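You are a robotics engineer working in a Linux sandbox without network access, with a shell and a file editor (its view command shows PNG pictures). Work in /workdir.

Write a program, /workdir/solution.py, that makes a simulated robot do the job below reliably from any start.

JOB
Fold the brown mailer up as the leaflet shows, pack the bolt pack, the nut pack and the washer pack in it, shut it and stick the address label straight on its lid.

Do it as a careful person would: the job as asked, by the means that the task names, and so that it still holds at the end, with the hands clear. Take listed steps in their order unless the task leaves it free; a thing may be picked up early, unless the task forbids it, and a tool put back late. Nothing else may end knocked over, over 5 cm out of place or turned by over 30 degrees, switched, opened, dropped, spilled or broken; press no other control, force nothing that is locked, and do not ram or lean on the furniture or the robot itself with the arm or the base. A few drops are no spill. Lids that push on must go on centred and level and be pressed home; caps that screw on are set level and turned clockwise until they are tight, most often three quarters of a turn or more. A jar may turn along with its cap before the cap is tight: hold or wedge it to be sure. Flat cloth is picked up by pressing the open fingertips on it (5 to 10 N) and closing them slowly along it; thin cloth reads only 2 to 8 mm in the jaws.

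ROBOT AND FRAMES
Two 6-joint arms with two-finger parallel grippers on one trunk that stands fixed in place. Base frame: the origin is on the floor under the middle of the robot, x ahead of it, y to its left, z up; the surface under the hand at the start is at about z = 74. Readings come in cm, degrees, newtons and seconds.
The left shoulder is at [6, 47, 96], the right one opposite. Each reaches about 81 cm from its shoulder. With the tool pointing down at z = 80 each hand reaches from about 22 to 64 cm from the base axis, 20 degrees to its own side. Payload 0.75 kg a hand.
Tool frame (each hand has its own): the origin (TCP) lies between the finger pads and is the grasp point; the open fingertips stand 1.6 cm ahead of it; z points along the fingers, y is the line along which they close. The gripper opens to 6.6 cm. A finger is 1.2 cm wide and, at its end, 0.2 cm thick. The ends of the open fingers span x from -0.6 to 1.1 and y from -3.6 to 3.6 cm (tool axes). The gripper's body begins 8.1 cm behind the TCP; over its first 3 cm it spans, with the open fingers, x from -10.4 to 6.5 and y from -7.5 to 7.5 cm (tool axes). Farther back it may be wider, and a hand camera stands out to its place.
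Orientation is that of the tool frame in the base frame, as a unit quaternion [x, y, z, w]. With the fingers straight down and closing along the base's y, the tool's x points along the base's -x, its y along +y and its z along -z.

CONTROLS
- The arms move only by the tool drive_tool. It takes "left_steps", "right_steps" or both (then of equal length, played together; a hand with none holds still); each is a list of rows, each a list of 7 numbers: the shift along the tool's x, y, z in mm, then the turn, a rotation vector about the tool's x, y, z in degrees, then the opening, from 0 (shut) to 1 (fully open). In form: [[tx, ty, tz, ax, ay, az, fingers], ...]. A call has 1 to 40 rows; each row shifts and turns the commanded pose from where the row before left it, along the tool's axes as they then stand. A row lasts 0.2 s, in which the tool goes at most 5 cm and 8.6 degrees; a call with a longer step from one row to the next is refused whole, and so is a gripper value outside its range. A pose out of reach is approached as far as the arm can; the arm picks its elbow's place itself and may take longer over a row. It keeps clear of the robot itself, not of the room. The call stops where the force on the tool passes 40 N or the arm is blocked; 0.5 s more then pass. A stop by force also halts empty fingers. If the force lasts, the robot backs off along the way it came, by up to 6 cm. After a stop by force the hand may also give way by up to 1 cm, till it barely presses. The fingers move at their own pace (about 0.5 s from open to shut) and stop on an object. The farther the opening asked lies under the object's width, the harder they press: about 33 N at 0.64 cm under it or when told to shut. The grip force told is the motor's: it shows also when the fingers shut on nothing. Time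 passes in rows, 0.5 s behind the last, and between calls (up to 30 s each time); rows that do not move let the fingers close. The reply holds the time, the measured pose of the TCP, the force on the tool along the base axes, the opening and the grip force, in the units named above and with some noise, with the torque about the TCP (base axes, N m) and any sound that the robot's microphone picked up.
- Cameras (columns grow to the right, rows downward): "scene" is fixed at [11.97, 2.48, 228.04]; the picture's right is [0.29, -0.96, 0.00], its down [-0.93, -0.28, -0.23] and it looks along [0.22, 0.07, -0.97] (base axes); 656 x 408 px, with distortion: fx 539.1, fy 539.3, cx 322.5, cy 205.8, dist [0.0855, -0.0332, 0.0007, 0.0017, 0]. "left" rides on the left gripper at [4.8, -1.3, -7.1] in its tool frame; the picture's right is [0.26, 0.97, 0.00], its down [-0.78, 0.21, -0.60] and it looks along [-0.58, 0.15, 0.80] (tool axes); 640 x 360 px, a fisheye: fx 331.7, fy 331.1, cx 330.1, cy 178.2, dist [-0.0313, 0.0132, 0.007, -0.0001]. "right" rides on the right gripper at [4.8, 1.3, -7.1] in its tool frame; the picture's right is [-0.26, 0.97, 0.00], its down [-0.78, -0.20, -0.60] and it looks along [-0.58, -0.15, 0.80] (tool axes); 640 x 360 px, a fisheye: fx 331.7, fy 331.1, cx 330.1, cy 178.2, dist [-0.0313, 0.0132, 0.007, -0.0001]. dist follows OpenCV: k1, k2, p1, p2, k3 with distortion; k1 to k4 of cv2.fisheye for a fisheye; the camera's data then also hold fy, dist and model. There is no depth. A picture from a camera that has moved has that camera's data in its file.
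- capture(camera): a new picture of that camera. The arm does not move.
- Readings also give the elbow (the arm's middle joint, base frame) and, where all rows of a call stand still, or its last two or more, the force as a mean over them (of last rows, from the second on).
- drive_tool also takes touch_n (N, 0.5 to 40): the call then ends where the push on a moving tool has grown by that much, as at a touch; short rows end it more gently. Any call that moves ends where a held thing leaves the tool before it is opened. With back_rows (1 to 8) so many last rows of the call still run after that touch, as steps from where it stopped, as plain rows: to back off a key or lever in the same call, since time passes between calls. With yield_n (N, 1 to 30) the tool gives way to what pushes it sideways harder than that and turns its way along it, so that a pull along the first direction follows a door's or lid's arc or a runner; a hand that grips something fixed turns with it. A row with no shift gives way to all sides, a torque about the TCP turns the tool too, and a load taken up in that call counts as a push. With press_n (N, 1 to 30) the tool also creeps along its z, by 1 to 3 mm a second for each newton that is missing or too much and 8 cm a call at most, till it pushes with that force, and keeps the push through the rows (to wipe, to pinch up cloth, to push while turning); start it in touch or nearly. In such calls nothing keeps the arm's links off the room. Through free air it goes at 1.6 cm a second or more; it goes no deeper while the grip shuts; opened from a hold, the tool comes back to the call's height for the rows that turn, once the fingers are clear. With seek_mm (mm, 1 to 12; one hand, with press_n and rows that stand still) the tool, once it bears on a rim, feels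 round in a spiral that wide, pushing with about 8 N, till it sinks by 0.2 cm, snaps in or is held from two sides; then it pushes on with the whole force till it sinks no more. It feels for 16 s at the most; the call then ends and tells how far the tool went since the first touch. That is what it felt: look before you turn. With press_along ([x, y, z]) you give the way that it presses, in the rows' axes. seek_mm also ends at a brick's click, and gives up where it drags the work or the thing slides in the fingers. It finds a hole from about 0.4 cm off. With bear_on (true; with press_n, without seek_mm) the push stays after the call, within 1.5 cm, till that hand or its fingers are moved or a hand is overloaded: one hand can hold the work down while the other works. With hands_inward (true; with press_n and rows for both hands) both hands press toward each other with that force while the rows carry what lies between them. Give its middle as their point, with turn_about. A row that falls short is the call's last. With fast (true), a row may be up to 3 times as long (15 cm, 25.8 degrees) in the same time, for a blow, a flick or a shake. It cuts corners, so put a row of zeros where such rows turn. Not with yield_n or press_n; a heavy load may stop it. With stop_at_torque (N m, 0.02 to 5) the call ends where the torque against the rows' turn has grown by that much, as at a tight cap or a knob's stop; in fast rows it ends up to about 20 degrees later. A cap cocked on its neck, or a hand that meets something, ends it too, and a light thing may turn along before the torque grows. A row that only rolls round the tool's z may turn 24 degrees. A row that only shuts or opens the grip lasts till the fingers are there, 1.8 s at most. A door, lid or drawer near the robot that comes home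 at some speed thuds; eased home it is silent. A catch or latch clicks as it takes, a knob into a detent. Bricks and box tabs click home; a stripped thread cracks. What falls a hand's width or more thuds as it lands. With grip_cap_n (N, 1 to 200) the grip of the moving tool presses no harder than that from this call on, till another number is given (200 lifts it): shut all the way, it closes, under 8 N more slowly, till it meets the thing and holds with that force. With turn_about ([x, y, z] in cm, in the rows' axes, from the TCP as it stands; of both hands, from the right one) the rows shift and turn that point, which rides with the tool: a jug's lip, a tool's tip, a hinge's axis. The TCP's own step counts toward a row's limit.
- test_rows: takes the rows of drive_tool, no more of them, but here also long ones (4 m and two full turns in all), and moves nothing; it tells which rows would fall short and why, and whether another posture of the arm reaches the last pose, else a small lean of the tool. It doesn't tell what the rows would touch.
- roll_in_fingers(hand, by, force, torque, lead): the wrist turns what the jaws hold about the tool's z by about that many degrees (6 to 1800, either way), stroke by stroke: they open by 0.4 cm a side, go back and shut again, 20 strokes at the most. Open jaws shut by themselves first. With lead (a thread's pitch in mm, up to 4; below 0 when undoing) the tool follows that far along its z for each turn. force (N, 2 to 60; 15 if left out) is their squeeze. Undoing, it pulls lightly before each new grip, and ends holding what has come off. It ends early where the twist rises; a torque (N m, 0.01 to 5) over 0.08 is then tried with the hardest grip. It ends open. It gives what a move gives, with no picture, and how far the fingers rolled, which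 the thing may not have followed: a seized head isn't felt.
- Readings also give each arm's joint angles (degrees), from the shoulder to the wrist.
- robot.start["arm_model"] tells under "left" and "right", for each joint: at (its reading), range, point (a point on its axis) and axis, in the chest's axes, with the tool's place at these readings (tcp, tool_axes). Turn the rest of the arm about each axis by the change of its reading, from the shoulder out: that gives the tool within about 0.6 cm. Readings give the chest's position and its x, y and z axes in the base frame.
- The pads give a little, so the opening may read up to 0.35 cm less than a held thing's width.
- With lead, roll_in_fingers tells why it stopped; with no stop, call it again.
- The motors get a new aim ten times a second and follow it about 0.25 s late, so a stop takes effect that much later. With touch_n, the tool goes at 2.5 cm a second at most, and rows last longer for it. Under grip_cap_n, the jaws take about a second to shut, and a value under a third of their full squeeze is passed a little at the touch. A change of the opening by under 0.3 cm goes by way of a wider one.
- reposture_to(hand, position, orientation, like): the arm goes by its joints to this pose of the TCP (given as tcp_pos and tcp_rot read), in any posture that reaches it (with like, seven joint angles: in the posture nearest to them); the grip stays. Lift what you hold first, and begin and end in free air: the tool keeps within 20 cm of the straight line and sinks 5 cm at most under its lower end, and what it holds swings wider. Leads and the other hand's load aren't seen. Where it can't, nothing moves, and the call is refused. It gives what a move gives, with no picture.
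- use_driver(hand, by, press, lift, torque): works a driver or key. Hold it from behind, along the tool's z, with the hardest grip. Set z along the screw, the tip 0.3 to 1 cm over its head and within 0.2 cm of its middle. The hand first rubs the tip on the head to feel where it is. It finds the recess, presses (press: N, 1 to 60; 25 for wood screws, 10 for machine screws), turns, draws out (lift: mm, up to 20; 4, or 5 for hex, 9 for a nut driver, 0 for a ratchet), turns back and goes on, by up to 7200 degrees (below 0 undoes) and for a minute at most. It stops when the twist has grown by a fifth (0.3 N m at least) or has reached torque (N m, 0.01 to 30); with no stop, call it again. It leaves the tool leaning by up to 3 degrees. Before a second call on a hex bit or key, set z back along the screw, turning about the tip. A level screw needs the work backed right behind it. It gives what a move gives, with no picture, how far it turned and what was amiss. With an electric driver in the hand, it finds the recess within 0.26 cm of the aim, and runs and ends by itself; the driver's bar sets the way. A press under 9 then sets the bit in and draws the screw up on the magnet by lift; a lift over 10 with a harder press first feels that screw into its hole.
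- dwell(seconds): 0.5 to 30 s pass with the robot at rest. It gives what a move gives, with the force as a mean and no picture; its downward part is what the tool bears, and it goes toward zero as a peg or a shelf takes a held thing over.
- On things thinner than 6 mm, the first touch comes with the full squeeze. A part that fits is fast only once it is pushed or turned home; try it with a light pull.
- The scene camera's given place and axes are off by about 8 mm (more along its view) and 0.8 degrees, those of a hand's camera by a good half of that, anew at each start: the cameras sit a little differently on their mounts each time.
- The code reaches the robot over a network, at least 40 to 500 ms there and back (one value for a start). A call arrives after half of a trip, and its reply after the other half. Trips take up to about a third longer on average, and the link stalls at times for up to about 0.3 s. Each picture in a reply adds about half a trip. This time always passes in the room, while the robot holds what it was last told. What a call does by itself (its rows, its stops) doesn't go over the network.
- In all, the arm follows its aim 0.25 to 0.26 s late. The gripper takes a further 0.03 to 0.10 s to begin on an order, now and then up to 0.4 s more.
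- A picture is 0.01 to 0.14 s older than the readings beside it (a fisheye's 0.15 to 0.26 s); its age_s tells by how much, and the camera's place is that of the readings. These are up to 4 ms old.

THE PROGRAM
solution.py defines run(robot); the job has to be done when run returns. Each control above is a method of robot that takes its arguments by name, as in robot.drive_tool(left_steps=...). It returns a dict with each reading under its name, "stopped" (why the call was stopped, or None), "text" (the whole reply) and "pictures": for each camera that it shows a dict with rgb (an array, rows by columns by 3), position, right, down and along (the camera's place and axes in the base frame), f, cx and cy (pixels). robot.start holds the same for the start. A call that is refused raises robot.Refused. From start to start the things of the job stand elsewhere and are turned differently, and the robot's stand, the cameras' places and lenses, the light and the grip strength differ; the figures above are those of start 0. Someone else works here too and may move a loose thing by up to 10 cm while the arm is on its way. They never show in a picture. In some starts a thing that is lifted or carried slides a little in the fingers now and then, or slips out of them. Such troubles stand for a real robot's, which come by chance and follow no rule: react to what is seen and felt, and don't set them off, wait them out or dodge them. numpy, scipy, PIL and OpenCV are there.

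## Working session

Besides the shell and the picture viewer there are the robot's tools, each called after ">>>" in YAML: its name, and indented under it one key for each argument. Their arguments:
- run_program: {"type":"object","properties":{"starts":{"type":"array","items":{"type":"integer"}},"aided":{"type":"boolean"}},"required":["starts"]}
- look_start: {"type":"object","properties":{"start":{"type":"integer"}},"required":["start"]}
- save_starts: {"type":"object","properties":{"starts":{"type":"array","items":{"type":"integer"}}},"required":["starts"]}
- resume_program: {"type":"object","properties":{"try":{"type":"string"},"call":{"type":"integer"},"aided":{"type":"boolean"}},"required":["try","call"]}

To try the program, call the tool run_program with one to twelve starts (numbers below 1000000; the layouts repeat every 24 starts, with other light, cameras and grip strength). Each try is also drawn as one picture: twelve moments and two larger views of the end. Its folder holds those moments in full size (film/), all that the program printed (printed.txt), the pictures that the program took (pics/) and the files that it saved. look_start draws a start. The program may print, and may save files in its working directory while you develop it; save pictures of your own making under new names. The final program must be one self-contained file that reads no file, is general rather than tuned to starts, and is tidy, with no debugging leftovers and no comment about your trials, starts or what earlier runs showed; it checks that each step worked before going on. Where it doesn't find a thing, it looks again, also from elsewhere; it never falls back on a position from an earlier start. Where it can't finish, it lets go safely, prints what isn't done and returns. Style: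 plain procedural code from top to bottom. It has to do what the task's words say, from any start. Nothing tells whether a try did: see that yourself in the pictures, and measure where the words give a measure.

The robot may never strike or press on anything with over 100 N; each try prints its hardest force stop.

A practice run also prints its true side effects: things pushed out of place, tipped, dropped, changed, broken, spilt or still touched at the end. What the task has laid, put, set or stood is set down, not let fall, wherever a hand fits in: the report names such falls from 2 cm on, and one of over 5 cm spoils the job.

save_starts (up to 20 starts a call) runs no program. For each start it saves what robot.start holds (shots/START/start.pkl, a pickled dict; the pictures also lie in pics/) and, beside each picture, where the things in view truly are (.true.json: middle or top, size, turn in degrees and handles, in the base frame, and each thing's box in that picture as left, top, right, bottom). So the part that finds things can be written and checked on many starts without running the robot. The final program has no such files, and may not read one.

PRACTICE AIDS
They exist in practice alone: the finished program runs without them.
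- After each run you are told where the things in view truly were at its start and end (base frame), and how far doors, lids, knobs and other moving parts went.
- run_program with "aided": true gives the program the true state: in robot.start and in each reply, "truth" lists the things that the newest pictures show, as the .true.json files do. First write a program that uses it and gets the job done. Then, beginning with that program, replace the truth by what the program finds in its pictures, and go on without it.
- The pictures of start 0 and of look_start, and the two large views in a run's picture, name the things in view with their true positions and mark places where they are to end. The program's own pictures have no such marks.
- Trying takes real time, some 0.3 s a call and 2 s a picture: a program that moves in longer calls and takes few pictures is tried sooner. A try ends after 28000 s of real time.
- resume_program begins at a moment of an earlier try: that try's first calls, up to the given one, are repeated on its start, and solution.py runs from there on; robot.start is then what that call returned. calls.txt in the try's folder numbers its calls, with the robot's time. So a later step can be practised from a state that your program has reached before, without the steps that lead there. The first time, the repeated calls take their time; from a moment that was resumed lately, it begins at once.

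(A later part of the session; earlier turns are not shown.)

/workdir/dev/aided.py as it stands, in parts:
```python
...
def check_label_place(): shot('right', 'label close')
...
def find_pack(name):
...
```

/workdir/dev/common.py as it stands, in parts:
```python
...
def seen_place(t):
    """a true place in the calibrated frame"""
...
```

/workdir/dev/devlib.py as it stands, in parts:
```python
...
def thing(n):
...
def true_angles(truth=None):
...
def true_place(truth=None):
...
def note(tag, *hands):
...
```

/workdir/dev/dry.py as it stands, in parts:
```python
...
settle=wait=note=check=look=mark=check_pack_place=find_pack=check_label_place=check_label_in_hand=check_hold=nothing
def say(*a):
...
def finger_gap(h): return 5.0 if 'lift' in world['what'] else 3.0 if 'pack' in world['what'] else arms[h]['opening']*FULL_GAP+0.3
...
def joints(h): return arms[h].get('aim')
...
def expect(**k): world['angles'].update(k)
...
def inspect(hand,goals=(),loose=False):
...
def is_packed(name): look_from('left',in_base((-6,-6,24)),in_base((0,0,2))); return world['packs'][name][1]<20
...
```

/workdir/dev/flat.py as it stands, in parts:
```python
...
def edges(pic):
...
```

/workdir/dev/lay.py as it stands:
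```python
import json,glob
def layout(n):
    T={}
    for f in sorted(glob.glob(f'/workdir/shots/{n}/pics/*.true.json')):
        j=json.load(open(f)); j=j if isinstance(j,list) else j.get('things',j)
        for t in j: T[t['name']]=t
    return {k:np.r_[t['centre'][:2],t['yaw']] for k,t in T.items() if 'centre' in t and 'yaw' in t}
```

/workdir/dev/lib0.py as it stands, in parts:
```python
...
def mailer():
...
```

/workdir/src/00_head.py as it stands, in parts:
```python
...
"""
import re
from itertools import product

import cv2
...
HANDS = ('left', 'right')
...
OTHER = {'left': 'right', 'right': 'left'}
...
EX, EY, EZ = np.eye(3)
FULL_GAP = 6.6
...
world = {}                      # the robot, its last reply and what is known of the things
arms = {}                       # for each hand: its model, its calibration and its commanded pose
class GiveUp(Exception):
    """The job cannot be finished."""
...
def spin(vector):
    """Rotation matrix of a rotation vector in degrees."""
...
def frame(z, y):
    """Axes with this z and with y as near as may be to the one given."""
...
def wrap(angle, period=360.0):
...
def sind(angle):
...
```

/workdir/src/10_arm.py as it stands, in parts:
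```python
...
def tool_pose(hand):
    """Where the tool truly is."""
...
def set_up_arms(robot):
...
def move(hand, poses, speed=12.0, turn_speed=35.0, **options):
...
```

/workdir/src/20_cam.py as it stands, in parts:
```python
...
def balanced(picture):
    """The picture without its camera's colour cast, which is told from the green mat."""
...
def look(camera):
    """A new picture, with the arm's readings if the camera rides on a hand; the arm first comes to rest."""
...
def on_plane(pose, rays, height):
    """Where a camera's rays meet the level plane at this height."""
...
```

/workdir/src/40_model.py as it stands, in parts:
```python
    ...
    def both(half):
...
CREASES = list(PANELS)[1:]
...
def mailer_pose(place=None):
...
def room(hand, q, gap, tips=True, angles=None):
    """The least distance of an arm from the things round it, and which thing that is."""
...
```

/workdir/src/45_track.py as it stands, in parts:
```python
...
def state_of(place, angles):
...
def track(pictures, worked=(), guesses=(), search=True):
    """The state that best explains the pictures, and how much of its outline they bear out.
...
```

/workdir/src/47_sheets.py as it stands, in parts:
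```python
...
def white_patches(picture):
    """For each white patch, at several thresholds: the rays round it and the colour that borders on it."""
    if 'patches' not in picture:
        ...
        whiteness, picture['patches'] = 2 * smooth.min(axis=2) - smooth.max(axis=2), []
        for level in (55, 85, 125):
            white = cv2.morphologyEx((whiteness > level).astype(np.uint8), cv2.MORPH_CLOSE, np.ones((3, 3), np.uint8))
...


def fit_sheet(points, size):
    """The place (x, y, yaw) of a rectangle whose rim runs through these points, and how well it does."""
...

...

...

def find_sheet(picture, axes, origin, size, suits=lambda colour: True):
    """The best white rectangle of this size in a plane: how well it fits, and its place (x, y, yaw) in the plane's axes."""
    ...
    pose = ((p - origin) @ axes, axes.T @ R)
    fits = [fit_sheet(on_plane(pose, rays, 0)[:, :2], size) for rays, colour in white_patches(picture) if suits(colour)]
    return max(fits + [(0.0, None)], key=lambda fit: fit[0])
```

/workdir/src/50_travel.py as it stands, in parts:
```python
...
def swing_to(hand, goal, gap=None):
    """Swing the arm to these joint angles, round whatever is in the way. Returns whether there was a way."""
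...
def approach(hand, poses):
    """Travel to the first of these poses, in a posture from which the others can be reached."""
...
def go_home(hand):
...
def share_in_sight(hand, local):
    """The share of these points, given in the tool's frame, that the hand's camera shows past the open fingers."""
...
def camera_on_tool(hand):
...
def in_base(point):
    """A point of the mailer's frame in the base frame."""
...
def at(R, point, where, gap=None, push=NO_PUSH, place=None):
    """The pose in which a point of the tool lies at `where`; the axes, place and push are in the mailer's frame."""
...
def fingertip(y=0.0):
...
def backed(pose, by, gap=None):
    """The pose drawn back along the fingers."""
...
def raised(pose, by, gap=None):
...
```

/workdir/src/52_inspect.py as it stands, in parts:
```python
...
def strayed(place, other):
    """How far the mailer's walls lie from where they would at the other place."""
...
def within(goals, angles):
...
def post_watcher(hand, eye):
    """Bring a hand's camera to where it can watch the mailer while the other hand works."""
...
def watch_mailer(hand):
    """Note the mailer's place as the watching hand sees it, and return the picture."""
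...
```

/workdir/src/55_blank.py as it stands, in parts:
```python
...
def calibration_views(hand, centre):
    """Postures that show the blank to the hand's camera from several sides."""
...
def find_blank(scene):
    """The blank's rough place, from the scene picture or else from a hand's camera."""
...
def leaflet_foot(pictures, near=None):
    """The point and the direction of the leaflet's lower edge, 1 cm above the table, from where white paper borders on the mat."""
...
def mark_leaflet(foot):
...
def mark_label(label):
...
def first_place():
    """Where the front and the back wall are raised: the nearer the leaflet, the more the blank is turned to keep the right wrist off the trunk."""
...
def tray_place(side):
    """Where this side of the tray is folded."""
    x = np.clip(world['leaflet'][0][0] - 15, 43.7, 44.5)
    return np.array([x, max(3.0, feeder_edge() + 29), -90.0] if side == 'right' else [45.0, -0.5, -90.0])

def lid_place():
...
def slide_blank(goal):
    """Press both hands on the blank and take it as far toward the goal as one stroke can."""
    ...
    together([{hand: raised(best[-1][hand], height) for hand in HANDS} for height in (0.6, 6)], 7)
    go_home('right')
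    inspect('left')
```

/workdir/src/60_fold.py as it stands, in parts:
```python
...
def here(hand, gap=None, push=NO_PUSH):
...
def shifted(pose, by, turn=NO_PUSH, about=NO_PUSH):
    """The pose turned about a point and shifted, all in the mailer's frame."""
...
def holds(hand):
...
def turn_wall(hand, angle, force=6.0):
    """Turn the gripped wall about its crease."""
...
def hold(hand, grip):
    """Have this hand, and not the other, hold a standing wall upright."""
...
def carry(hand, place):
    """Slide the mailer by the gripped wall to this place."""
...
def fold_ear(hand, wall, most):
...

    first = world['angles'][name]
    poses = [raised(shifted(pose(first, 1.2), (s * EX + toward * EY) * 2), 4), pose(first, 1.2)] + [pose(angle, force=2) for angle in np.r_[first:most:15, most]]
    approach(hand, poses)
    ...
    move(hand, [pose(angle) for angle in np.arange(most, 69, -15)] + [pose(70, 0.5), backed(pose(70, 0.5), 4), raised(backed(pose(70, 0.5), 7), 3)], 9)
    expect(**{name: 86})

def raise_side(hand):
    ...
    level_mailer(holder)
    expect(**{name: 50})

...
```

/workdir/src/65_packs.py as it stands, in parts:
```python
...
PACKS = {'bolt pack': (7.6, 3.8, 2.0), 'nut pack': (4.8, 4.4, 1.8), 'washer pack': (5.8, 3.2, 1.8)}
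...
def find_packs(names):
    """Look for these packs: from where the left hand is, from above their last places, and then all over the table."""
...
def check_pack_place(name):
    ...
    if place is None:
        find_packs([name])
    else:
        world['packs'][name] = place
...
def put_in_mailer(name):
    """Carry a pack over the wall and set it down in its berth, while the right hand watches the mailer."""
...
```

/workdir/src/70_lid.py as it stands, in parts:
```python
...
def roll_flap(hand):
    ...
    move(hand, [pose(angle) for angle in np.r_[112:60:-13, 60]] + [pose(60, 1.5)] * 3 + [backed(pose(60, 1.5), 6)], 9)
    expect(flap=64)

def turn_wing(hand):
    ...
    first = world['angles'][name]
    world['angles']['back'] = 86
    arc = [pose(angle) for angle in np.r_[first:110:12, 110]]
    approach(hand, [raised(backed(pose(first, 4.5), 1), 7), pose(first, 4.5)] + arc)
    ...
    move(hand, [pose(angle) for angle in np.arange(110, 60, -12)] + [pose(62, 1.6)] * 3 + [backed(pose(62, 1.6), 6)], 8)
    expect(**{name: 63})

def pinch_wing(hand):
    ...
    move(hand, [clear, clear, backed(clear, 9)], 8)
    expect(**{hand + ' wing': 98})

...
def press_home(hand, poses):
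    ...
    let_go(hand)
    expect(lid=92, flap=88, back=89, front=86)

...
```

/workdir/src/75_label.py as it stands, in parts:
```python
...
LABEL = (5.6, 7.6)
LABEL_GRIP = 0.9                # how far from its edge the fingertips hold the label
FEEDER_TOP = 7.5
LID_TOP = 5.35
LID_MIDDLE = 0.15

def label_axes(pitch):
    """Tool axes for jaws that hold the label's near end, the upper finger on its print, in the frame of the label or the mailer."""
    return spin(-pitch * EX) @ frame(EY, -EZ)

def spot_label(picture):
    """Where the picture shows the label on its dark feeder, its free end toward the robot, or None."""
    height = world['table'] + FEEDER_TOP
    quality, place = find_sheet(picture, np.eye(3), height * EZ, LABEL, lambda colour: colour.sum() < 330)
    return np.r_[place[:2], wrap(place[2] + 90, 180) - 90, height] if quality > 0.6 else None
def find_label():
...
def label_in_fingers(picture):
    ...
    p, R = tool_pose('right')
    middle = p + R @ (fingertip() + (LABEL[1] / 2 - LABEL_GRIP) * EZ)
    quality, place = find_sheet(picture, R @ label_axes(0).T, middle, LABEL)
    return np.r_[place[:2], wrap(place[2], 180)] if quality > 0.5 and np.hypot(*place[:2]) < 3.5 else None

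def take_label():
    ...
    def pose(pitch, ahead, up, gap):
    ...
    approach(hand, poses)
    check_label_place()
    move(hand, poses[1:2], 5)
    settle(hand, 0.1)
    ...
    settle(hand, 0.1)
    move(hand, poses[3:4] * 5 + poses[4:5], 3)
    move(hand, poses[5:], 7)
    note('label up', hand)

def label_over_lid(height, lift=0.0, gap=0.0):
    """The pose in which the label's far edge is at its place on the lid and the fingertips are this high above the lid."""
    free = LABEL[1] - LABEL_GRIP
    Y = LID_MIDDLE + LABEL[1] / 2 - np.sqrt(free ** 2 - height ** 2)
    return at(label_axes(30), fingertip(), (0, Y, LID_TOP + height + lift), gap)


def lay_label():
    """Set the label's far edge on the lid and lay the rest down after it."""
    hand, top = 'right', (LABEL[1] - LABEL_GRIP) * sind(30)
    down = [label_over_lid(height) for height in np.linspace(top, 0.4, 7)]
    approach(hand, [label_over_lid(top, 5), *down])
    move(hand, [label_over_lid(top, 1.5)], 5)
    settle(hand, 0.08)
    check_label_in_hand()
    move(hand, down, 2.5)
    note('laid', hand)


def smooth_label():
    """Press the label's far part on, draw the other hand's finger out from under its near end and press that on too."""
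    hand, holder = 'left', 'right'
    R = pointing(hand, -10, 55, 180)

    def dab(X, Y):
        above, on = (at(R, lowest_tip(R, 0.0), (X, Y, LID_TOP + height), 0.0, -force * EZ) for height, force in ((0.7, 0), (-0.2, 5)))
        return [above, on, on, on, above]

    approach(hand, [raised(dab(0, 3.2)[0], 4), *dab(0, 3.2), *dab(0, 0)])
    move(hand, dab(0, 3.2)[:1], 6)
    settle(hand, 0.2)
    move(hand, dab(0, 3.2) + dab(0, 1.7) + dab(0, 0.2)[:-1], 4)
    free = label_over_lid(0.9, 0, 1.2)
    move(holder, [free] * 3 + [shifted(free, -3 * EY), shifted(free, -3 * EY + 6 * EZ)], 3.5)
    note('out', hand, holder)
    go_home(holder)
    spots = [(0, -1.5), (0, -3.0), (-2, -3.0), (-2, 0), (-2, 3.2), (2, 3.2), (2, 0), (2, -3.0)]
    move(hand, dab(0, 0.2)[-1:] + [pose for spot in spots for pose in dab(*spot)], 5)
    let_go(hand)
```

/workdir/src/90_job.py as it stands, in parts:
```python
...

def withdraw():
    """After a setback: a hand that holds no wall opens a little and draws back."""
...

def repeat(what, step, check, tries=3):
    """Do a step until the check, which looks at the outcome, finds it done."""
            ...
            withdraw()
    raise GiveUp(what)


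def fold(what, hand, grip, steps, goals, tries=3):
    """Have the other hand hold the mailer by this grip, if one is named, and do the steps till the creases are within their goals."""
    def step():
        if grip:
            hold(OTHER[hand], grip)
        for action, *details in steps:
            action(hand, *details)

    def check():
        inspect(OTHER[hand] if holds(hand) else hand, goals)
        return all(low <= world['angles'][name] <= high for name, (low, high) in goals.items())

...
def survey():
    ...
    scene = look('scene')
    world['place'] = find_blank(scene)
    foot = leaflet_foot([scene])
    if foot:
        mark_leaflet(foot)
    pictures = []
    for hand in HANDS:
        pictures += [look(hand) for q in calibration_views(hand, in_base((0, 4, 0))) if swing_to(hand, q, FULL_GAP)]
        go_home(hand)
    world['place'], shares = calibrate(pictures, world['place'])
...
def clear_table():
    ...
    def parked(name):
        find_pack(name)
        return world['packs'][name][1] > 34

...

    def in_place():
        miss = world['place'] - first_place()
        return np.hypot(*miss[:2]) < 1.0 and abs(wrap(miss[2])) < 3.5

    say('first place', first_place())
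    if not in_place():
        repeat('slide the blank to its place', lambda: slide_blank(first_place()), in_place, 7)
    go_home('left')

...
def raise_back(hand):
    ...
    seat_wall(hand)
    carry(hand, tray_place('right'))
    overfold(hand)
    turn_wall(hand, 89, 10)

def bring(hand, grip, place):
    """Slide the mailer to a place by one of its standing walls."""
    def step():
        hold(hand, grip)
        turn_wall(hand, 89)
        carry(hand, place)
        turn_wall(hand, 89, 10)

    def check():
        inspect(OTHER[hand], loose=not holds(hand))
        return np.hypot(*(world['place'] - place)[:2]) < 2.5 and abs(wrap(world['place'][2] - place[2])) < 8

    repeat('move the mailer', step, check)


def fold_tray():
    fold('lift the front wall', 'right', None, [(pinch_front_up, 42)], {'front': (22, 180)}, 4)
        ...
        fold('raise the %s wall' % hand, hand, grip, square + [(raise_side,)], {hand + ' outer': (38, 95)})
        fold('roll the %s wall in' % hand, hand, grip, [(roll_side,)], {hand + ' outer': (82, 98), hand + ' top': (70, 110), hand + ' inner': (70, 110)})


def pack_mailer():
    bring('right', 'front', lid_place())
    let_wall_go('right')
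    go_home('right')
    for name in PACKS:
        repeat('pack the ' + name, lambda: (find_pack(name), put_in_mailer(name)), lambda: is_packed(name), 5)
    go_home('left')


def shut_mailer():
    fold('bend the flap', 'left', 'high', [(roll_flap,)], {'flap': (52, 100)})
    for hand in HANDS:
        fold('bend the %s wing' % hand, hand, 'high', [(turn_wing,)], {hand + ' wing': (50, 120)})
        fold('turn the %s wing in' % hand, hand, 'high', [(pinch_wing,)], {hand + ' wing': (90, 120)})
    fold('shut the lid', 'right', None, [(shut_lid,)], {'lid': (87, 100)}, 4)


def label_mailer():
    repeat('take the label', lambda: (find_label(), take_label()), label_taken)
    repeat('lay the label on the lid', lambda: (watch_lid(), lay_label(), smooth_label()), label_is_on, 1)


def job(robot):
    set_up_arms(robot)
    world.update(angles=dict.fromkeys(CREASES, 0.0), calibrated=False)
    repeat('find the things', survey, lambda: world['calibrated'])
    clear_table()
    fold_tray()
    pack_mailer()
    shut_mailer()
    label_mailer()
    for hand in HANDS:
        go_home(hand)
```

View /workdir/v/m.png

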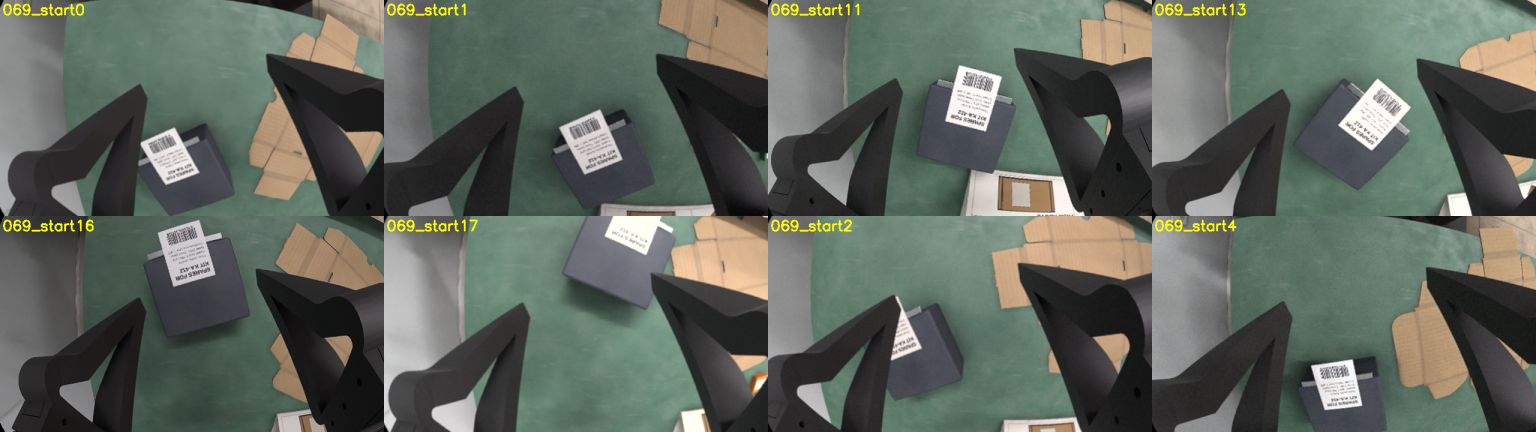

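```bash
cd /workdir && python3 - <<'E'
s=open('src/47_sheets.py').read()
s=s.replace("for level in (55, 85, 125):","for level in (55, 85, 125, 175):")
s=s.replace('''def fit_sheet(''','''def without_spurs(points):
    """Those points of an outline that do not lie on a thin spur of it."""
    cells = np.round((points - points.min(axis=0)) * 10 + 10).astype(np.int32)
    shape = cv2.fillPoly(np.zeros(cells.max(axis=0)[::-1] + 10, np.uint8), [cells], 1)
    shape = cv2.morphologyEx(shape, cv2.MORPH_OPEN, cv2.getStructuringElement(cv2.MORPH_ELLIPSE, (15, 15)))
    return points[cv2.dilate(shape, np.ones((3, 3), np.uint8))[cells[:, 1], cells[:, 0]] > 0]


def fit_sheet(''')
s=s.replace('''    fits = [fit_sheet(on_plane(pose, rays, 0)[:, :2], size) for rays, colour in white_patches(picture) if suits(colour)]
    return''','''    outlines = [on_plane(pose, rays, 0)[:, :2] for rays, colour in white_patches(picture) if suits(colour)]
    outlines = [without_spurs(points) for points in outlines if np.ptp(points, axis=0).max() < 2 * max(size)]
    fits = [fit_sheet(points, size) for points in outlines if len(points) > 15]
    return''')
open('src/47_sheets.py','w').write(s)
s=open('src/75_label.py').read()
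s=s.replace("colour.sum() < 330","colour.sum() < 450")
s=s.replace('''    middle = p + R @ (fingertip() + (LABEL[1] / 2 - LABEL_GRIP) * EZ)
    quality, place = find_sheet(picture, R @ label_axes(0).T, middle, LABEL)
''','''    axes = R @ label_axes(-LABEL_DROOP).T
    quality, place = find_sheet(picture, axes, p + R @ fingertip() + (LABEL[1] / 2 - LABEL_GRIP) * axes[:, 1], LABEL)
''').replace("FEEDER_TOP = 7.5","LABEL_DROOP = 4.5               # by which the label hangs from the fingers\nFEEDER_TOP = 7.5")
open('src/75_label.py','w').write(s)
E
sed -i 's/^            out.append(\[round(find_sheet.*$//' dev/t8.py; python3 dev/t8.py | sed "s/('lid.*//"; python3 dev/t7.py 2>&1 | grep "^('pack" | cut -c1-60
```

```text
start3 ('scene', ([-0.3, -1. ,  0.5])) ('hand', None) ('hand', ([-0.1,  0.2, -0.4])) ('held', ([ 0.16, -0.37, -0.64])) 
start0 ('scene', None) ('hand', ([ 0.1, -0.2, -0.2]))
start1 ('scene', None) ('hand', ([-0.1, -0.1,  0.3])) ('hand', ([-0.2, -0.1,  0.2]))
start11 ('scene', ([-1.9,  2.5, -0.2])) ('hand', ([ 0. , -0. , -0.3])) ('hand', ([-0. , -0. , -0.1])) ('held', ([ 0.29, -0.08, -0.4 ])) 
start13 ('scene', ([-0.4,  0.4,  0. ])) ('hand', ([-0.3, -0.3,  0.2]))
start16 ('scene', ([2. , 0.9, 0.3])) ('hand', ([-0.1, -0.3,  0.3])) ('hand', ([-0.1, -0. ,  0.2])) ('held', ([ 0.21,  0.42, -0.27])) 
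start17 ('scene', ([0.5, 0.3, 1. ])) ('hand', None) ('hand', ([-0.4,  0. , -0.2])) ('held', ([-0.41,  0.29, -0.96]))
start2 ('scene', ([-3.2, -0.1, -0.9])) ('hand', None) ('hand', ([-0.6, -0.2, -0.6]))
start4 ('scene', ([ 0.9, -0.2,  0.1])) ('hand', ([-0. , -0.1,  0.7]))
start5 ('scene', ([ 1.6, -0.9,  0.5])) ('hand', ([ 0.2, -0.3,  0.6])) ('hand', ([ 0.2, -0.1,  0.3])) ('held', ([ 0.11,  0.15, -0.11])) 
start6 ('scene', None) ('hand', ([-0.2, -0.1,  0.8]))
start8 ('scene', ([-1. , -0.9,  1.6])) ('hand', ([-0. , -0.1,  0.4])) ('hand', ([-0.1, -0.1,  0.3])) ('held', ([ 0.13, -0.05, -1.06]))
start9 ('scene', ([-0.3, -0.1,  0.4])) ('hand', None) ('hand', ([-0.2, -0.4,  0.8]))
('pack', 'bolt pack') 56 miss 16 [-0.14 -0.06  0.2 ] [0.24 0
('pack', 'nut pack') 41 miss 8 [-0.16 -0.02  0.13] [0.28 0.1
('pack', 'washer pack') 33 miss 11 [-0.09  0.05  0.02] [0.42
('pack close', 'bolt pack') 23 miss 1 [-0.15 -0.08 -0.01] [0
('pack close', 'nut pack') 23 miss 0 [-0.13 -0.01  0.11] [0.
('pack close', 'washer pack') 25 miss 0 [-0.11 -0.03  0.07] 
('pack far', 'bolt pack') 1 miss 1 [nan nan nan] [nan nan na
('packed', 'bolt pack') 30 miss 10 [-0.11 -0.07  0.32] [0.13
('packed', 'nut pack') 20 miss 0 [-0.07 -0.05  0.13] [0.1  0
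('packed', 'washer pack') 10 miss 0 [-0.1  -0.07  0.2 ] [0.1
('packs', 'bolt pack') 14 miss 3 [-0.04  0.13 -0.02] [0.16 0
('packs', 'nut pack') 13 miss 3 [-0.02  0.17  0.04] [0.22 0.
('packs', 'washer pack') 14 miss 1 [-0.03  0.08  0.16] [0.27
```

```bash
cd /workdir && python3 - <<'E'
s=open('src/75_label.py').read()
s=s.replace('''def label_axes(pitch):
    """Tool axes for jaws that hold the label's near end, the upper finger on its print, in the frame of the label or the mailer."""
    return spin(-pitch * EX) @ frame(EY, -EZ)''','''def label_axes(pitch, turn=0.0):
    """Tool axes for jaws that hold the label's near end, the upper finger on its print, in the frame of the label or the mailer."""
    return spin(-pitch * EX) @ spin(-turn * EZ) @ frame(EY, -EZ)''')
s=s.replace("    check_label_place()\n","")
s=s.replace('''    move(hand, poses[3:4] * 5 + poses[4:5], 3)
''','''    world['slip'], arms[hand]['way_back'] = np.zeros(3), [poses[5], poses[3]]
    move(hand, poses[3:4] * 5 + poses[4:5], 3)
''')
a=s.index('def label_over_lid')
s=s[:a]+'''def label_over_lid(height, lift=0.0, gap=0.0):
    """The pose in which the label's far edge is at its place on the lid and the fingertips are this high above the lid."""
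    across, ahead, turn = world['slip']
    X, near, _ = spin(-turn * EZ) @ [-across, LABEL_GRIP - LABEL[1] / 2 - ahead, 0]
    Y = LID_MIDDLE + LABEL[1] / 2 - np.sqrt((LABEL[1] / 2 - near) ** 2 - height ** 2)
    return at(label_axes(30, turn), fingertip(), (X, Y, LID_TOP + height + lift), gap)


def label_descent():
    return [label_over_lid(height) for height in np.linspace((LABEL[1] - LABEL_GRIP) * sind(30), 0.4, 7)]


def fetch_label():
    """Take the label from its feeder and hold it over the lid, where the left hand's camera sees both."""
    hand = 'right'
    if not arms[hand]['way_back']:
        find_label()
        take_label()
    post_watcher('left', (-14, 3, 27))
    watch_mailer('left')
    down = label_descent()
    approach(hand, [raised(down[0], 5), *down])
    move(hand, [raised(down[0], 1.8)], 5)
    settle(hand, 0.08)


def label_is_held():
    """Whether the label is seen in the fingers over the lid; how it sits in them is noted."""
    for eye in (None, (-20, 5, 24)):
        if eye:
            post_watcher('left', eye)
        slip = label_in_fingers(watch_mailer('left'))
        say('   slip', slip)
        if slip is not None:
            world['slip'] = slip
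            return True
    arms['right']['way_back'] = None
    return False


def lay_label():
    """Set the label's far edge on the lid and lay the rest down after it."""
    hand, down = 'right', label_descent()
    move(hand, [raised(down[0], 1.5)], 5)
    settle(hand, 0.08)
    arms[hand]['way_back'] = None
    move(hand, down, 2.5)
    note('laid', hand)


'''+s[s.index('def smooth_label'):]
s=s.replace('''    free = label_over_lid(0.9, 0, 1.2)
    move(holder, [free] * 3 + [shifted(free, -3 * EY), shifted(free, -3 * EY + 6 * EZ)], 3.5)
    note('out', hand, holder)
''','''    if arms[holder]['opening'] == 0:
        free = label_over_lid(0.9, 0, 1.2)
        move(holder, [free] * 3 + [shifted(free, -3 * EY), shifted(free, -3 * EY + 6 * EZ)], 3.5)
    note('out', hand, holder)
''')
s+='''

def stick_label():
    if arms['right']['way_back']:
        lay_label()
    smooth_label()


def label_is_on():
    """Whether the label is seen lying straight on the lid, within its edges."""
    for eye in ((-12, -3, 27), (-18, 2, 24)):
        post_watcher('left', eye)
        picture = watch_mailer('left')
        quality, place = find_sheet(picture, mailer_pose()[0], in_base((0, LID_MIDDLE, LID_TOP)), LABEL)
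        say('   label on lid', quality, place)
        if quality > 0.7:
            return abs(wrap(place[2], 180)) < 6 and np.all(np.abs(place[:2]) < [4.0, 1.4])
    return False
'''
open('src/75_label.py','w').write(s)

s=open('src/60_fold.py').read()
s=s.replace("    expect(**{name: 86})","    expect(**{name: 88})").replace("    expect(**{name: 50})","    expect(**{name: 48})")
s=s.replace("    first = world['angles'][name]\n    poses = [raised(shifted(pose(first, 1.2)","    first = world['angles'][name] - 6\n    poses = [raised(shifted(pose(first, 1.2)")
open('src/60_fold.py','w').write(s)
s=open('src/70_lid.py').read()
s=s.replace("expect(flap=64)","expect(flap=63, back=86)").replace("expect(**{name: 63})","expect(**{name: 62}, back=86)").replace("expect(**{hand + ' wing': 98})","expect(**{hand + ' wing': 96}, back=86)").replace("back=89, front=86","back=90, front=86")
s=s.replace("    world['angles']['back'] = 86\n","")
open('src/70_lid.py','w').write(s)

s=open('src/90_job.py').read()
a=s.index('def withdraw'); b=s.index('def repeat')
s=s[:a]+'''def draw_back(hand, gap):
    """Take the fingers away from what they are near, by whichever way works."""
    if room(hand, joints(hand), gap)[0] < 3:
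        for away in (raised(backed(here(hand, gap), 4), 3), raised(here(hand, gap), 5), backed(here(hand, gap), 4)):
            with suppress(Setback):
                return move(hand, [here(hand, gap), here(hand, gap), away], 6, grip_cap_n=200)


def put_back(hand):
    """Lay what the hand carries down where it was taken."""
    above, down = arms[hand]['way_back']
    approach(hand, [above, down])
    arms[hand]['way_back'] = None
    move(hand, [down], 4)
    free = raised(down, 0, min(FULL_GAP, finger_gap(hand) + 1.5))
    move(hand, [free] * 4 + [backed(free, 3), raised(backed(free, 3), 4)], 7)


def withdraw():
    """After a setback: a hand keeps a wall or the label and puts a pack back; otherwise it opens a little and draws back."""
    if finger_gap('left') < 1.2:
        arms['left']['way_back'] = None
    for hand in HANDS:
        if not holds(hand):
            arms[hand]['held'] = None
            draw_back(hand, 0.0 if arms[hand]['way_back'] else min(FULL_GAP, finger_gap(hand) + 1.2))
    if arms['left']['way_back']:
        with suppress(Setback):
            put_back('left')


def retire(hand):
    """Take an arm out of the way."""
    for _ in range(3):
        try:
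            return go_home(hand)
        except Setback:
            withdraw()


'''+s[b:]
s=s.replace('''        if grip:
            hold(OTHER[hand], grip)
        for action''','''        if grip:
            hold(OTHER[hand], grip)
            if strayed(world['place'], world['bench']) > 2.5:
                slide_mailer(OTHER[hand])
                inspect(hand)
        for action''')
s=s.replace("        return all(low <= world['angles'][name] <= high for name, (low, high) in goals.items())","        return within(goals, world['angles'])")
s=s.replace('''def fold(what''','''def slide_mailer(hand):
    """Slide the mailer to its work place by the standing wall that this hand holds."""
    turn_wall(hand, 89)
    carry(hand, world['bench'])
    turn_wall(hand, 89, 10)


def fold(what''')
s=s.replace('''    world['place'] = find_blank(scene)
    foot = leaflet_foot([scene])
    if foot:
        mark_leaflet(foot)
''','''    foot, label = leaflet_foot([scene]), spot_label(scene)
    if foot:
        mark_leaflet(foot)
    if label is not None:
        mark_label(label)
    world['place'] = find_blank(scene)
''')
s=s.replace("    go_home('right')\n    find_packs()","    go_home('right')\n    find_packs(PACKS)")
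s=s.replace("        find_pack(name)\n        return world['packs'][name][1] > 34","        find_packs([name])\n        return world['packs'][name][1] > 34")
s=s.replace('''    def in_place():
        miss = world['place'] - first_place()
        return np.hypot(*miss[:2]) < 1.0 and abs(wrap(miss[2])) < 3.5
''','''    def in_place():
        inspect('left')
        miss = world['place'] - first_place()
        return np.hypot(*miss[:2]) < 1.0 and abs(wrap(miss[2])) < 3.5
''')
s=s.replace("in_place, 7)\n    go_home('left')","in_place, 7)\n    retire('left')")
s=s.replace('''    if not in_place():
        repeat('slide the blank to its place', lambda: slide_blank(first_place()), in_place, 7)''','''    repeat('slide the blank to its place', lambda: slide_blank(first_place()), in_place, 7)''')
s=s.replace("    carry(hand, tray_place('right'))\n","    world['bench'] = tray_place('right')\n    carry(hand, world['bench'])\n")
a=s.index('def bring'); b=s.index('def fold_tray')
s=s[:a]+'''def bring(hand, grip, place):
    """Make this the mailer's work place and take it there."""
    def step():
        hold(hand, grip)
        slide_mailer(hand)

    def check():
        inspect(OTHER[hand])
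        return strayed(world['place'], place) < 2.5

    world['bench'] = place
    repeat('move the mailer', step, check)


'''+s[b:]
s=s.replace("{hand + ' outer': (82, 98), hand + ' top': (70, 110), hand + ' inner': (70, 110)})","{hand + ' outer': (70, 105), hand + ' top': (70, 120), hand + ' inner': (70, 120)})\n        world['locked'].append(hand)")
a=s.index('def pack_mailer')
s=s[:a]+'''def pack_mailer():
    def step(name):
        post_watcher('right', (27, -6, 27))
        put_in_mailer(name)

    bring('right', 'front', lid_place())
    for name in PACKS:
        repeat('pack the ' + name, lambda: step(name), lambda: is_packed(name), 5)
    retire('left')


def shut_mailer():
    fold('bend the flap', 'left', 'high', [(roll_flap,)], {'flap': (50, 100)})
    for hand in HANDS:
        fold('bend the %s wing' % hand, hand, 'high', [(turn_wing,)], {hand + ' wing': (48, 120)})
        fold('turn the %s wing in' % hand, hand, 'high', [(pinch_wing,)], {hand + ' wing': (88, 120)})
    fold('shut the lid', 'right', None, [(shut_lid,)], {'lid': (86, 110)}, 4)


def label_mailer():
    repeat('take the label', fetch_label, label_is_held)
    repeat('stick the label straight on the lid', stick_label, label_is_on, 2)


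def find_things():
    world.update(angles=dict.fromkeys(CREASES, 0.0), seen=dict.fromkeys(CREASES, 0.0), calibrated=False)
    repeat('find the things', survey, lambda: world['calibrated'], 4)


def job(robot):
    stages = [('find the things', find_things), ('clear the table', clear_table), ('fold the tray', fold_tray), ('pack the packs', pack_mailer),
              ('shut the mailer', shut_mailer), ('stick the label on', label_mailer)]
    set_up_arms(robot)
    try:
        while stages:
            stages[0][1]()
            stages.pop(0)
        print('The mailer is folded, packed, shut and labelled.')
    except (GiveUp, Setback, robot.Refused) as trouble:
        print('Could not %s. Not done: %s.' % (trouble, ', '.join(what for what, _ in stages)))
        say('FAILED', trouble)
    for hand in HANDS:
        with suppress(Setback, robot.Refused):
            if arms[hand]['way_back']:
                put_back(hand)
        with suppress(Setback, robot.Refused):
            retire(hand)
'''
open('src/90_job.py','w').write(s)
s=open('src/00_head.py').read().replace("import re\n","import re\nfrom contextlib import suppress\n")
open('src/00_head.py','w').write(s)
s=open('src/55_blank.py').read().replace("    go_home('right')\n    inspect('left')","    go_home('right')")
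open('src/55_blank.py','w').write(s)
E
cat > dev/vis.py <<'E'

# ---- vision runs; the truth, where there is one, is only logged
def mark(what): check(what.replace(' ', '_'))
def truth_place():
    return true_place() + world['frame'] if thing('brown mailer') and 'frame' in world else None
def calibrated():
    if thing('brown mailer'): world['frame'] = world['place'] - true_place(); world['frame'][2] = wrap(world['frame'][2]); say('frame', world['frame'])
def tag(t, goals=()): world['robot'].log[-1].update(tag=t, goals=dict(goals))
def compare(what, state, quality, goals=()):
    t, A, E = truth_place(), true_angles(), dict(zip(CREASES, state[6:]))
    say('  ', what, world['robot'].n, state[:3].round(1), 'q%.2f' % quality, '' if t is None else 'err%s' % wrap(state[:3] - t).round(1), {k: (round(E[k]), round(A[k]) if k in A else '?') for k in [*goals, *(['back', 'lid'] if E['flap'] > 30 else [])]})
def compare_packs(found):
    say('   packs', world['robot'].n, [(n[0], None if p is None else p.round(1).tolist(), '' if p is None or not thing(n) or 'frame' not in world else wrap(p - seen_place(thing(n)), 180).round(1).tolist()) for n, p in found.items()])
def compare_label(l): say('   label', l)
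def main(robot): job(robot)
E
cat dev/dry.py
```

```text
# kinematic dry run of the whole job on layouts: dry.py n1 n2 ...
import sys, inspect as I
exec(open('/workdir/dev/off.py').read()); exec(open('/workdir/dev/lay.py').read())
PAN='-p' in sys.argv
def play(routes,**o):
    for h,route in routes.items():
        worst={}
        for q,op,_ in route[::2]+route[-1:]:
            c,r=arm_balls(h,q,op*FULL_GAP); oc,orr=arm_balls(OTHER[h],arms[OTHER[h]]['aim'],arms[OTHER[h]]['opening']*FULL_GAP)
            d=panel_distances(c) if PAN else {}
            for v in d.values(): v[TIP_BALLS]=99
            d.update({k.upper():v for k,v in obstacle_distances(c).items()})
            d['OTHER']=np.min(np.linalg.norm(c[:,None]-oc,axis=2)-orr,axis=1)
            for n,pl in world['packs'].items():
                if pl[1]>30 and 'pack' not in world['what']: d['PACK']=np.minimum(d.get('PACK',99),np.linalg.norm(np.maximum(np.abs((c-[pl[0],pl[1],75])@spin(pl[2]*EZ))-np.array(PACKS[n])/2,0),axis=1))
            for n,v in d.items(): worst[n]=min(worst.get(n,99),np.min(v-r))
        who=[f.function for f in I.stack()[1:5] if f.function not in('reposture','move','<module>','main')]
        bad=' '.join('%s %.1f'%(n,v) for n,v in sorted(worst.items(),key=lambda t:t[1]) if v<(2.7 if n=='TRUNK' else 1.0 if n.isupper() else 0.0))
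        if 'label' in world['what'] and bad.startswith('FEEDER'): bad=''
        if bad: print('  ',world['what'],h[0],who[0],bad)
        world['rows']=world.get('rows',0)+len(route)+3
        arms[h].update(aim=route[-1][0],opening=route[-1][1],push=route[-1][2])
def reposture(h,q):
    play({h:[(arms[h]['aim']+k*(q-arms[h]['aim']),arms[h]['opening'],NO_PUSH) for k in np.linspace(0,1,8)]})
def nothing(*a,**k): pass
settle=wait=note=check=look=mark=check_pack_place=find_pack=check_label_place=check_label_in_hand=check_hold=nothing
def say(*a):
    if a[0] in ('NOT DONE','SETBACK','SETBACK in check','stroke','first place','pitch'): print('  ',*a)
def finger_gap(h): return 5.0 if 'lift' in world['what'] else 3.0 if 'pack' in world['what'] else arms[h]['opening']*FULL_GAP+0.3
def holds(h): return arms[h]['held'] is not None
def joints(h): return arms[h].get('aim')
def lag(h): return np.zeros(3)
def expect(**k): world['angles'].update(k)
line_up=approach
def inspect(hand,goals=(),loose=False):
    s=SIGN[hand]; flat=world['angles']['back']<20
    look_from(hand,in_base((s*10,-1,31) if flat else (s*16,-8,25)),in_base((0,3,0) if flat else (s*3,1,3)))
def watch_lid(): look_from('left',in_base((-21,3,25)),in_base((0,0,5)))
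def find_label(): L=world['label']; look_from('right',np.array([L[0]-6,L[1],106.]),L[[0,1,3]])
label_taken=label_is_on=lambda:True
def is_packed(name): look_from('left',in_base((-6,-6,24)),in_base((0,0,2))); return world['packs'][name][1]<20
_mp=move_pack
def move_pack(name,poses):
    _mp(name,poses); p,R=poses[-1][:2]; world['packs'][name]=np.r_[(p+R@fingertip())[:2],np.degrees(np.arctan2(R[0,1],-R[1,1]))]
_dp=drag_pack
def drag_pack(name):
    print('   drag',name); _dp(name); world['packs'][name][:2]-=11*unit(world['packs'][name][:2]-[42,38])
_rep=repeat
def repeat(what,*a): world['what']=what; return _rep(what,*a)
DR=[a[2:] for a in sys.argv if a.startswith('-d')]
if DR:
    DR=np.array(eval(DR[0]),float); _tp,_lp,_ct=tray_place,lid_place,clear_table
    def tray_place(s): return _tp(s)+DR
    def lid_place(): return _lp()+DR
    def clear_table(): _ct(); world['place']=world['place']+DR
for n in [int(a) for a in sys.argv[1:] if a.isdigit()]:
    world['what']=''; rp=reposture; reposture=nothing; load_start(n); reposture=rp; L=layout(n); t=time.time()
    for h in HANDS: arms[h]['aim']=read_joints(h)
    joints_=joints
    world.update(what='',angles=dict.fromkeys(CREASES,0.0),set=set(),place=L['brown mailer'],packs={k:L[k] for k in PACKS})
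    mark_leaflet(leaflet_foot([dict(world['robot'].start['pictures']['scene'],camera='scene')])); mark_label(np.r_[L['address label'],81.5])
    world['table edge']=min(29.0, outline_at(world['place'])[:, 0].min())
    print('START',n,'leaflet %.0f feeder %.0f'%(world['leaflet'][0][0],feeder_edge()),L['brown mailer'],'views',[len(calibration_views(h,in_base((0,4,0)))) for h in HANDS])
    try:
        for h in HANDS: go_home(h)
        clear_table()
        if '-c' in sys.argv: continue
        fold_tray(); pack_mailer(); shut_mailer(); label_mailer()
    except Exception as e: print('   FAILED',world['what'],repr(e),'' if isinstance(e,(GiveUp,Setback)) else traceback.format_exc())
    print('   time %.0f cpu %.0f'%(world['rows']*.2,time.time()-t),flush=True)
```

```bash
cd /workdir && python3 - <<'E'
s=open('src/75_label.py').read()
s=s.replace('''    for eye in (None, (-20, 5, 24)):
''','''    if np.linalg.norm(tool_pose('right')[0] - label_descent()[0][0]) > 4:
        return False
    for eye in (None, (-20, 5, 24)):
''')
open('src/75_label.py','w').write(s)
s=open('src/90_job.py').read()
s=s.replace('''    except (GiveUp, Setback, robot.Refused) as trouble:
        print('Could not %s. Not done: %s.' % (trouble, ', '.join(what for what, _ in stages)))
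        say('FAILED', trouble)''','''    except Exception as trouble:
        print('Stopped (%s). Not done: %s.' % (trouble, ', '.join(what for what, _ in stages)))
        say('FAILED', repr(trouble), '' if isinstance(trouble, GiveUp) else traceback.format_exc())''')
s=s.replace("    raise GiveUp(what)","    raise GiveUp('could not ' + what)")
s=s.replace('''        pictures += [look(hand) for q in calibration_views(hand, in_base((0, 4, 0))) if swing_to(hand, q, FULL_GAP)]
''','''        views = [look(hand) for q in calibration_views(hand, in_base((0, 4, 0))) if swing_to(hand, q, FULL_GAP)]
        pictures += views or [look(hand)]
''')
open('src/90_job.py','w').write(s)
s=open('dev/dry.py').read()
a=s.index('settle=wait'); b=s.index('def say')
s=s[:a]+"settle=wait=note=check=look=mark=check_hold=tag=compare=compare_packs=compare_label=nothing\n"+s[b:]
a=s.index('def expect'); b=s.index('_dp=drag_pack')
s=s[:a]+'''def track(*a,**k): return state_of(world['place'],world['angles']),1.0
def spot_pack(p,name,lift=0): return world['packs'][name].copy()
def spot_label(p): return world['label']
def label_in_fingers(p): return np.zeros(3)
def find_sheet(*a): return 1.0,np.zeros(3)
_lk=look_from
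def look_from(h,eye,pts):
    _lk(h,eye,pts); p,R=tool_pose(h); sh=share_in_sight(h,(pts-p)@R); off=np.linalg.norm(p+R@camera_on_tool(h)[0]-eye)
    if '-v' in sys.argv and (sh<.8 or off>1): print('   view',world['what'],h,'%.2f %.0f'%(sh,off))
_mp=lay_pack
def lay_pack(name,a,down):
    _mp(name,a,down); p,R=down[:2]; world['packs'][name]=np.r_[(p+R@fingertip())[:2],np.degrees(np.arctan2(R[0,1],-R[1,1]))]
'''+s[b:]
s=s.replace("set=set(),","seen=dict.fromkeys(CREASES,0.0),").replace("leaflet_foot([dict(world['robot'].start['pictures']['scene'],camera='scene')])","leaflet_foot([balanced(dict(world['robot'].start['pictures']['scene'],camera='scene'))])")
open('dev/dry.py','w').write(s)
E
(python3 dev/dry.py -v 3 7 > /tmp/d1 2>&1 & python3 dev/dry.py 10 12 > /tmp/d2 2>&1; wait); cut -c1-150 /tmp/d1 | head -60; cut -c1-150 /tmp/d2 | head -40
```

```text
START 3 leaflet 58 feeder -29 [ 29.3   0.1 -87. ] views [5, 5]
   first place [ 33.   -2.1 -60. ]
   stroke 5 5 [28.6 16.9 76. ] [ 30.31 -16.3   76.  ]
   NOT DONE lift the front wall
   turn the right back ear in r swing_to LEAFLET 0.3
   turn the right back ear in r fold_ear LEAFLET 0.3
   turn the right back ear in r fold_ear LEAFLET 0.9
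   pitch 66
   time 644 cpu 19
START 7 leaflet 68 feeder -31 [ 35.1  -9.9 -71. ] views [5, 5]
   first place [ 41.5   0.3 -90. ]
   stroke 6 6 [29.81  5.6  76.  ] [ 40.69 -25.48  76.  ]
   view lift the front wall right 0.78 0
   NOT DONE lift the front wall
   view lift the front wall right 0.79 0
   pitch 25
   time 649 cpu 20
START 10 leaflet 66 feeder -28 [39.  -6.7 52. ] views [5, 5]
   first place [ 40.01  -0.1  -85.  ]
   stroke 9 16 [32.3  10.39 76.14] [ 38.74 -19.44  76.14]
   NOT DONE slide the blank to its place
   stroke 9 9 [27.16  2.28 76.  ] [58.21 -9.33 76.14]
   NOT DONE lift the front wall
   pitch 25
   time 662 cpu 22
START 12 leaflet 63 feeder -27 [37.8 -6.3 61. ] views [5, 5]
   first place [ 36.9  -1.3 -70. ]
   stroke 11 16 [28.47  9.51 76.14] [ 39.53 -19.26  76.01]
   NOT DONE slide the blank to its place
   stroke 7 7 [24.33  3.78 75.97] [ 53.92 -10.76  76.14]
   NOT DONE lift the front wall
roll the right wall in: the right hand finds no way to [ 35.7 -12.9  81.9]
   SETBACK roll the right wall in the right hand finds no way to [ 35.7 -12.9  81.9]
   NOT DONE roll the right wall in
roll the right wall in: the right hand finds no way to [ 35.7 -12.9  81.9]
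   SETBACK roll the right wall in the right hand finds no way to [ 35.7 -12.9  81.9]
   NOT DONE roll the right wall in
roll the right wall in: the right hand finds no way to [ 35.7 -12.9  81.9]
   SETBACK roll the right wall in the right hand finds no way to [ 35.7 -12.9  81.9]
   NOT DONE roll the right wall in
   FAILED roll the right wall in GiveUp('could not roll the right wall in') 
   time 289 cpu 13
```

```bash
cd /workdir && sed "s/if a\[0\] in (/if a[0] in ('  pose','  fit',/" dev/dry.py > dev/tmp.py && sed -i "s/^_rep=repeat/_wt=way_to\ndef way_to(h,g,gap):\n    w=_wt(h,g,gap)\n    if w is None: print('NOWAY',world['what'],h,arms[h]['aim'].round(),g.round(),room(h,arms[h]['aim'],gap),room(h,g,gap))\n    return w\n_rep=repeat/" dev/tmp.py && python3 dev/tmp.py 12 | cut -c1-220 | sed -n 7,16p
```

```text
     pose 0 [(array([ 29,  32, 122, 102,  51, -60]), (np.float64(2.467143645643364), 'right inner')), (array([ 29,  32, 122, -78, -51, 120]), (np.float64(2.4671425705419208), 'right inner'))]
     pose 1 [(array([ 29,  39, 120, 107,  53, -67]), (np.float64(1.4068380033734855), 'table')), (array([ 29,  39, 120, -73, -53, 113]), (np.float64(1.406835736335259), 'table'))]
     pose 2 [(array([ 24,  46, 102,  93,  53, -53]), (np.float64(-0.20796238725661675), 'feeder')), (array([ 24,  46, 102, -87, -53, 127]), (np.float64(-0.20796467910619265), 'feeder'))]
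     pose 3 [(array([ 26,  44, 101,  91,  50, -49]), (np.float64(0.2231119660214318), 'right inner')), (array([ 26,  44, 101, -89, -50, 131]), (np.float64(0.22311703127577065), 'right inner'))]
     pose 4 [(array([ 28,  42, 100,  90,  48, -45]), (np.float64(-0.3499697855044154), 'right inner')), (array([ 28,  42, 100, -90, -48, 135]), (np.float64(-0.3499642159259), 'right inner'))]
     fit []
roll the right wall in: the right hand finds no way to [ 35.7 -12.9  81.9]
   SETBACK roll the right wall in the right hand finds no way to [ 35.7 -12.9  81.9]
   NOT DONE roll the right wall in
     pose 0 [(array([ 29,  32, 122, 102,  51, -60]), (np.float64(2.467143645643364), 'right inner')), (array([ 29,  32, 122, -78, -51, 120]), (np.float64(2.4671425705419208), 'right inner'))]
```

```bash
cd /workdir && sed -i 's/max(3.0, feeder_edge() + 29)/max(3.0, feeder_edge() + 32)/' src/55_blank.py && (python3 dev/dry.py '-d[0,-1,0]' $(seq 0 11) > /tmp/d1 2>&1 & python3 dev/dry.py '-d[0,-1,0]' $(seq 12 23) > /tmp/d2 2>&1; wait); cat /tmp/d1 /tmp/d2 | grep -v 'stroke\|first place\|NOT DONE\|pitch\|time\|^[a-z]' | cut -c1-120 | sed 's/views \[5, 5\]//' | uniq | head -70
```

```text
START 0 leaflet 72 feeder -30 [ 46.  -15.7 -14. ] 
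START 1 leaflet 66 feeder -25 [ 28.   -7.3 -96. ] 
START 2 leaflet 61 feeder -36 [ 33.3 -13.9 -73. ] 
   lay the washer pack aside l pick_pack LEAFLET 0.8
START 3 leaflet 58 feeder -29 [ 29.3   0.1 -87. ] 
   SETBACK turn the right back ear in the right hand finds no way to [ 53.  -13.   80.7]
   FAILED turn the right back ear in GiveUp('could not turn the right back ear in') 
START 4 leaflet 73 feeder -30 [  43.3   -5.8 -162. ] 
START 5 leaflet 69 feeder -27 [44.5 -6.4 84. ] 
   roll the right wall in r roll_side FEEDER 0.5
START 6 leaflet 60 feeder -28 [ 40.5  -0.7 156. ] 
   roll the right wall in r roll_side FEEDER 0.4
START 7 leaflet 68 feeder -31 [ 35.1  -9.9 -71. ] 
START 8 leaflet 73 feeder -33 [ 42.7 -12.   65. ] 
   drag bolt pack
START 9 leaflet 62 feeder -22 [ 35.3  -9.4 -79. ] 
START 10 leaflet 66 feeder -28 [39.  -6.7 52. ] 
START 11 leaflet 57 feeder -29 [ 30.1   2.2 -82. ] 
   roll the right wall in r roll_side FEEDER 0.4
START 12 leaflet 63 feeder -27 [37.8 -6.3 61. ] 
   SETBACK roll the right wall in the right hand finds no way to [ 35.7 -11.7  81.9]
   FAILED roll the right wall in GiveUp('could not roll the right wall in') 
START 13 leaflet 61 feeder -28 [ 37.6  -4.2 -65. ] 
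START 14 leaflet 64 feeder -26 [  35.4    0.9 -169. ] 
START 15 leaflet 70 feeder -36 [ 33.2  -2.7 -84. ] 
START 16 leaflet 64 feeder -30 [  37.9   -5.6 -114. ] 
   roll the right wall in r roll_side FEEDER 0.9
START 17 leaflet 61 feeder -26 [ 29.2  -4.2 -71. ] 
   lay the nut pack aside l pick_pack LEAFLET 0.9
   raise the front wall r grip_low_front FEEDER 0.8
START 18 leaflet 60 feeder -33 [  33.3  -13.6 -122. ] 
START 19 leaflet 66 feeder -34 [46.9 -7.7 54. ] 
START 20 leaflet 73 feeder -23 [ 40.9  -0.7 -88. ] 
START 21 leaflet 65 feeder -23 [32.9 -9.3 13. ] 
   roll the right wall in r roll_side FEEDER 0.6
START 22 leaflet 66 feeder -25 [35.4 -6.4 75. ] 
START 23 leaflet 66 feeder -28 [52.3 -4.5 98. ] 
   slide the blank to its place r together FEEDER 0.7
```

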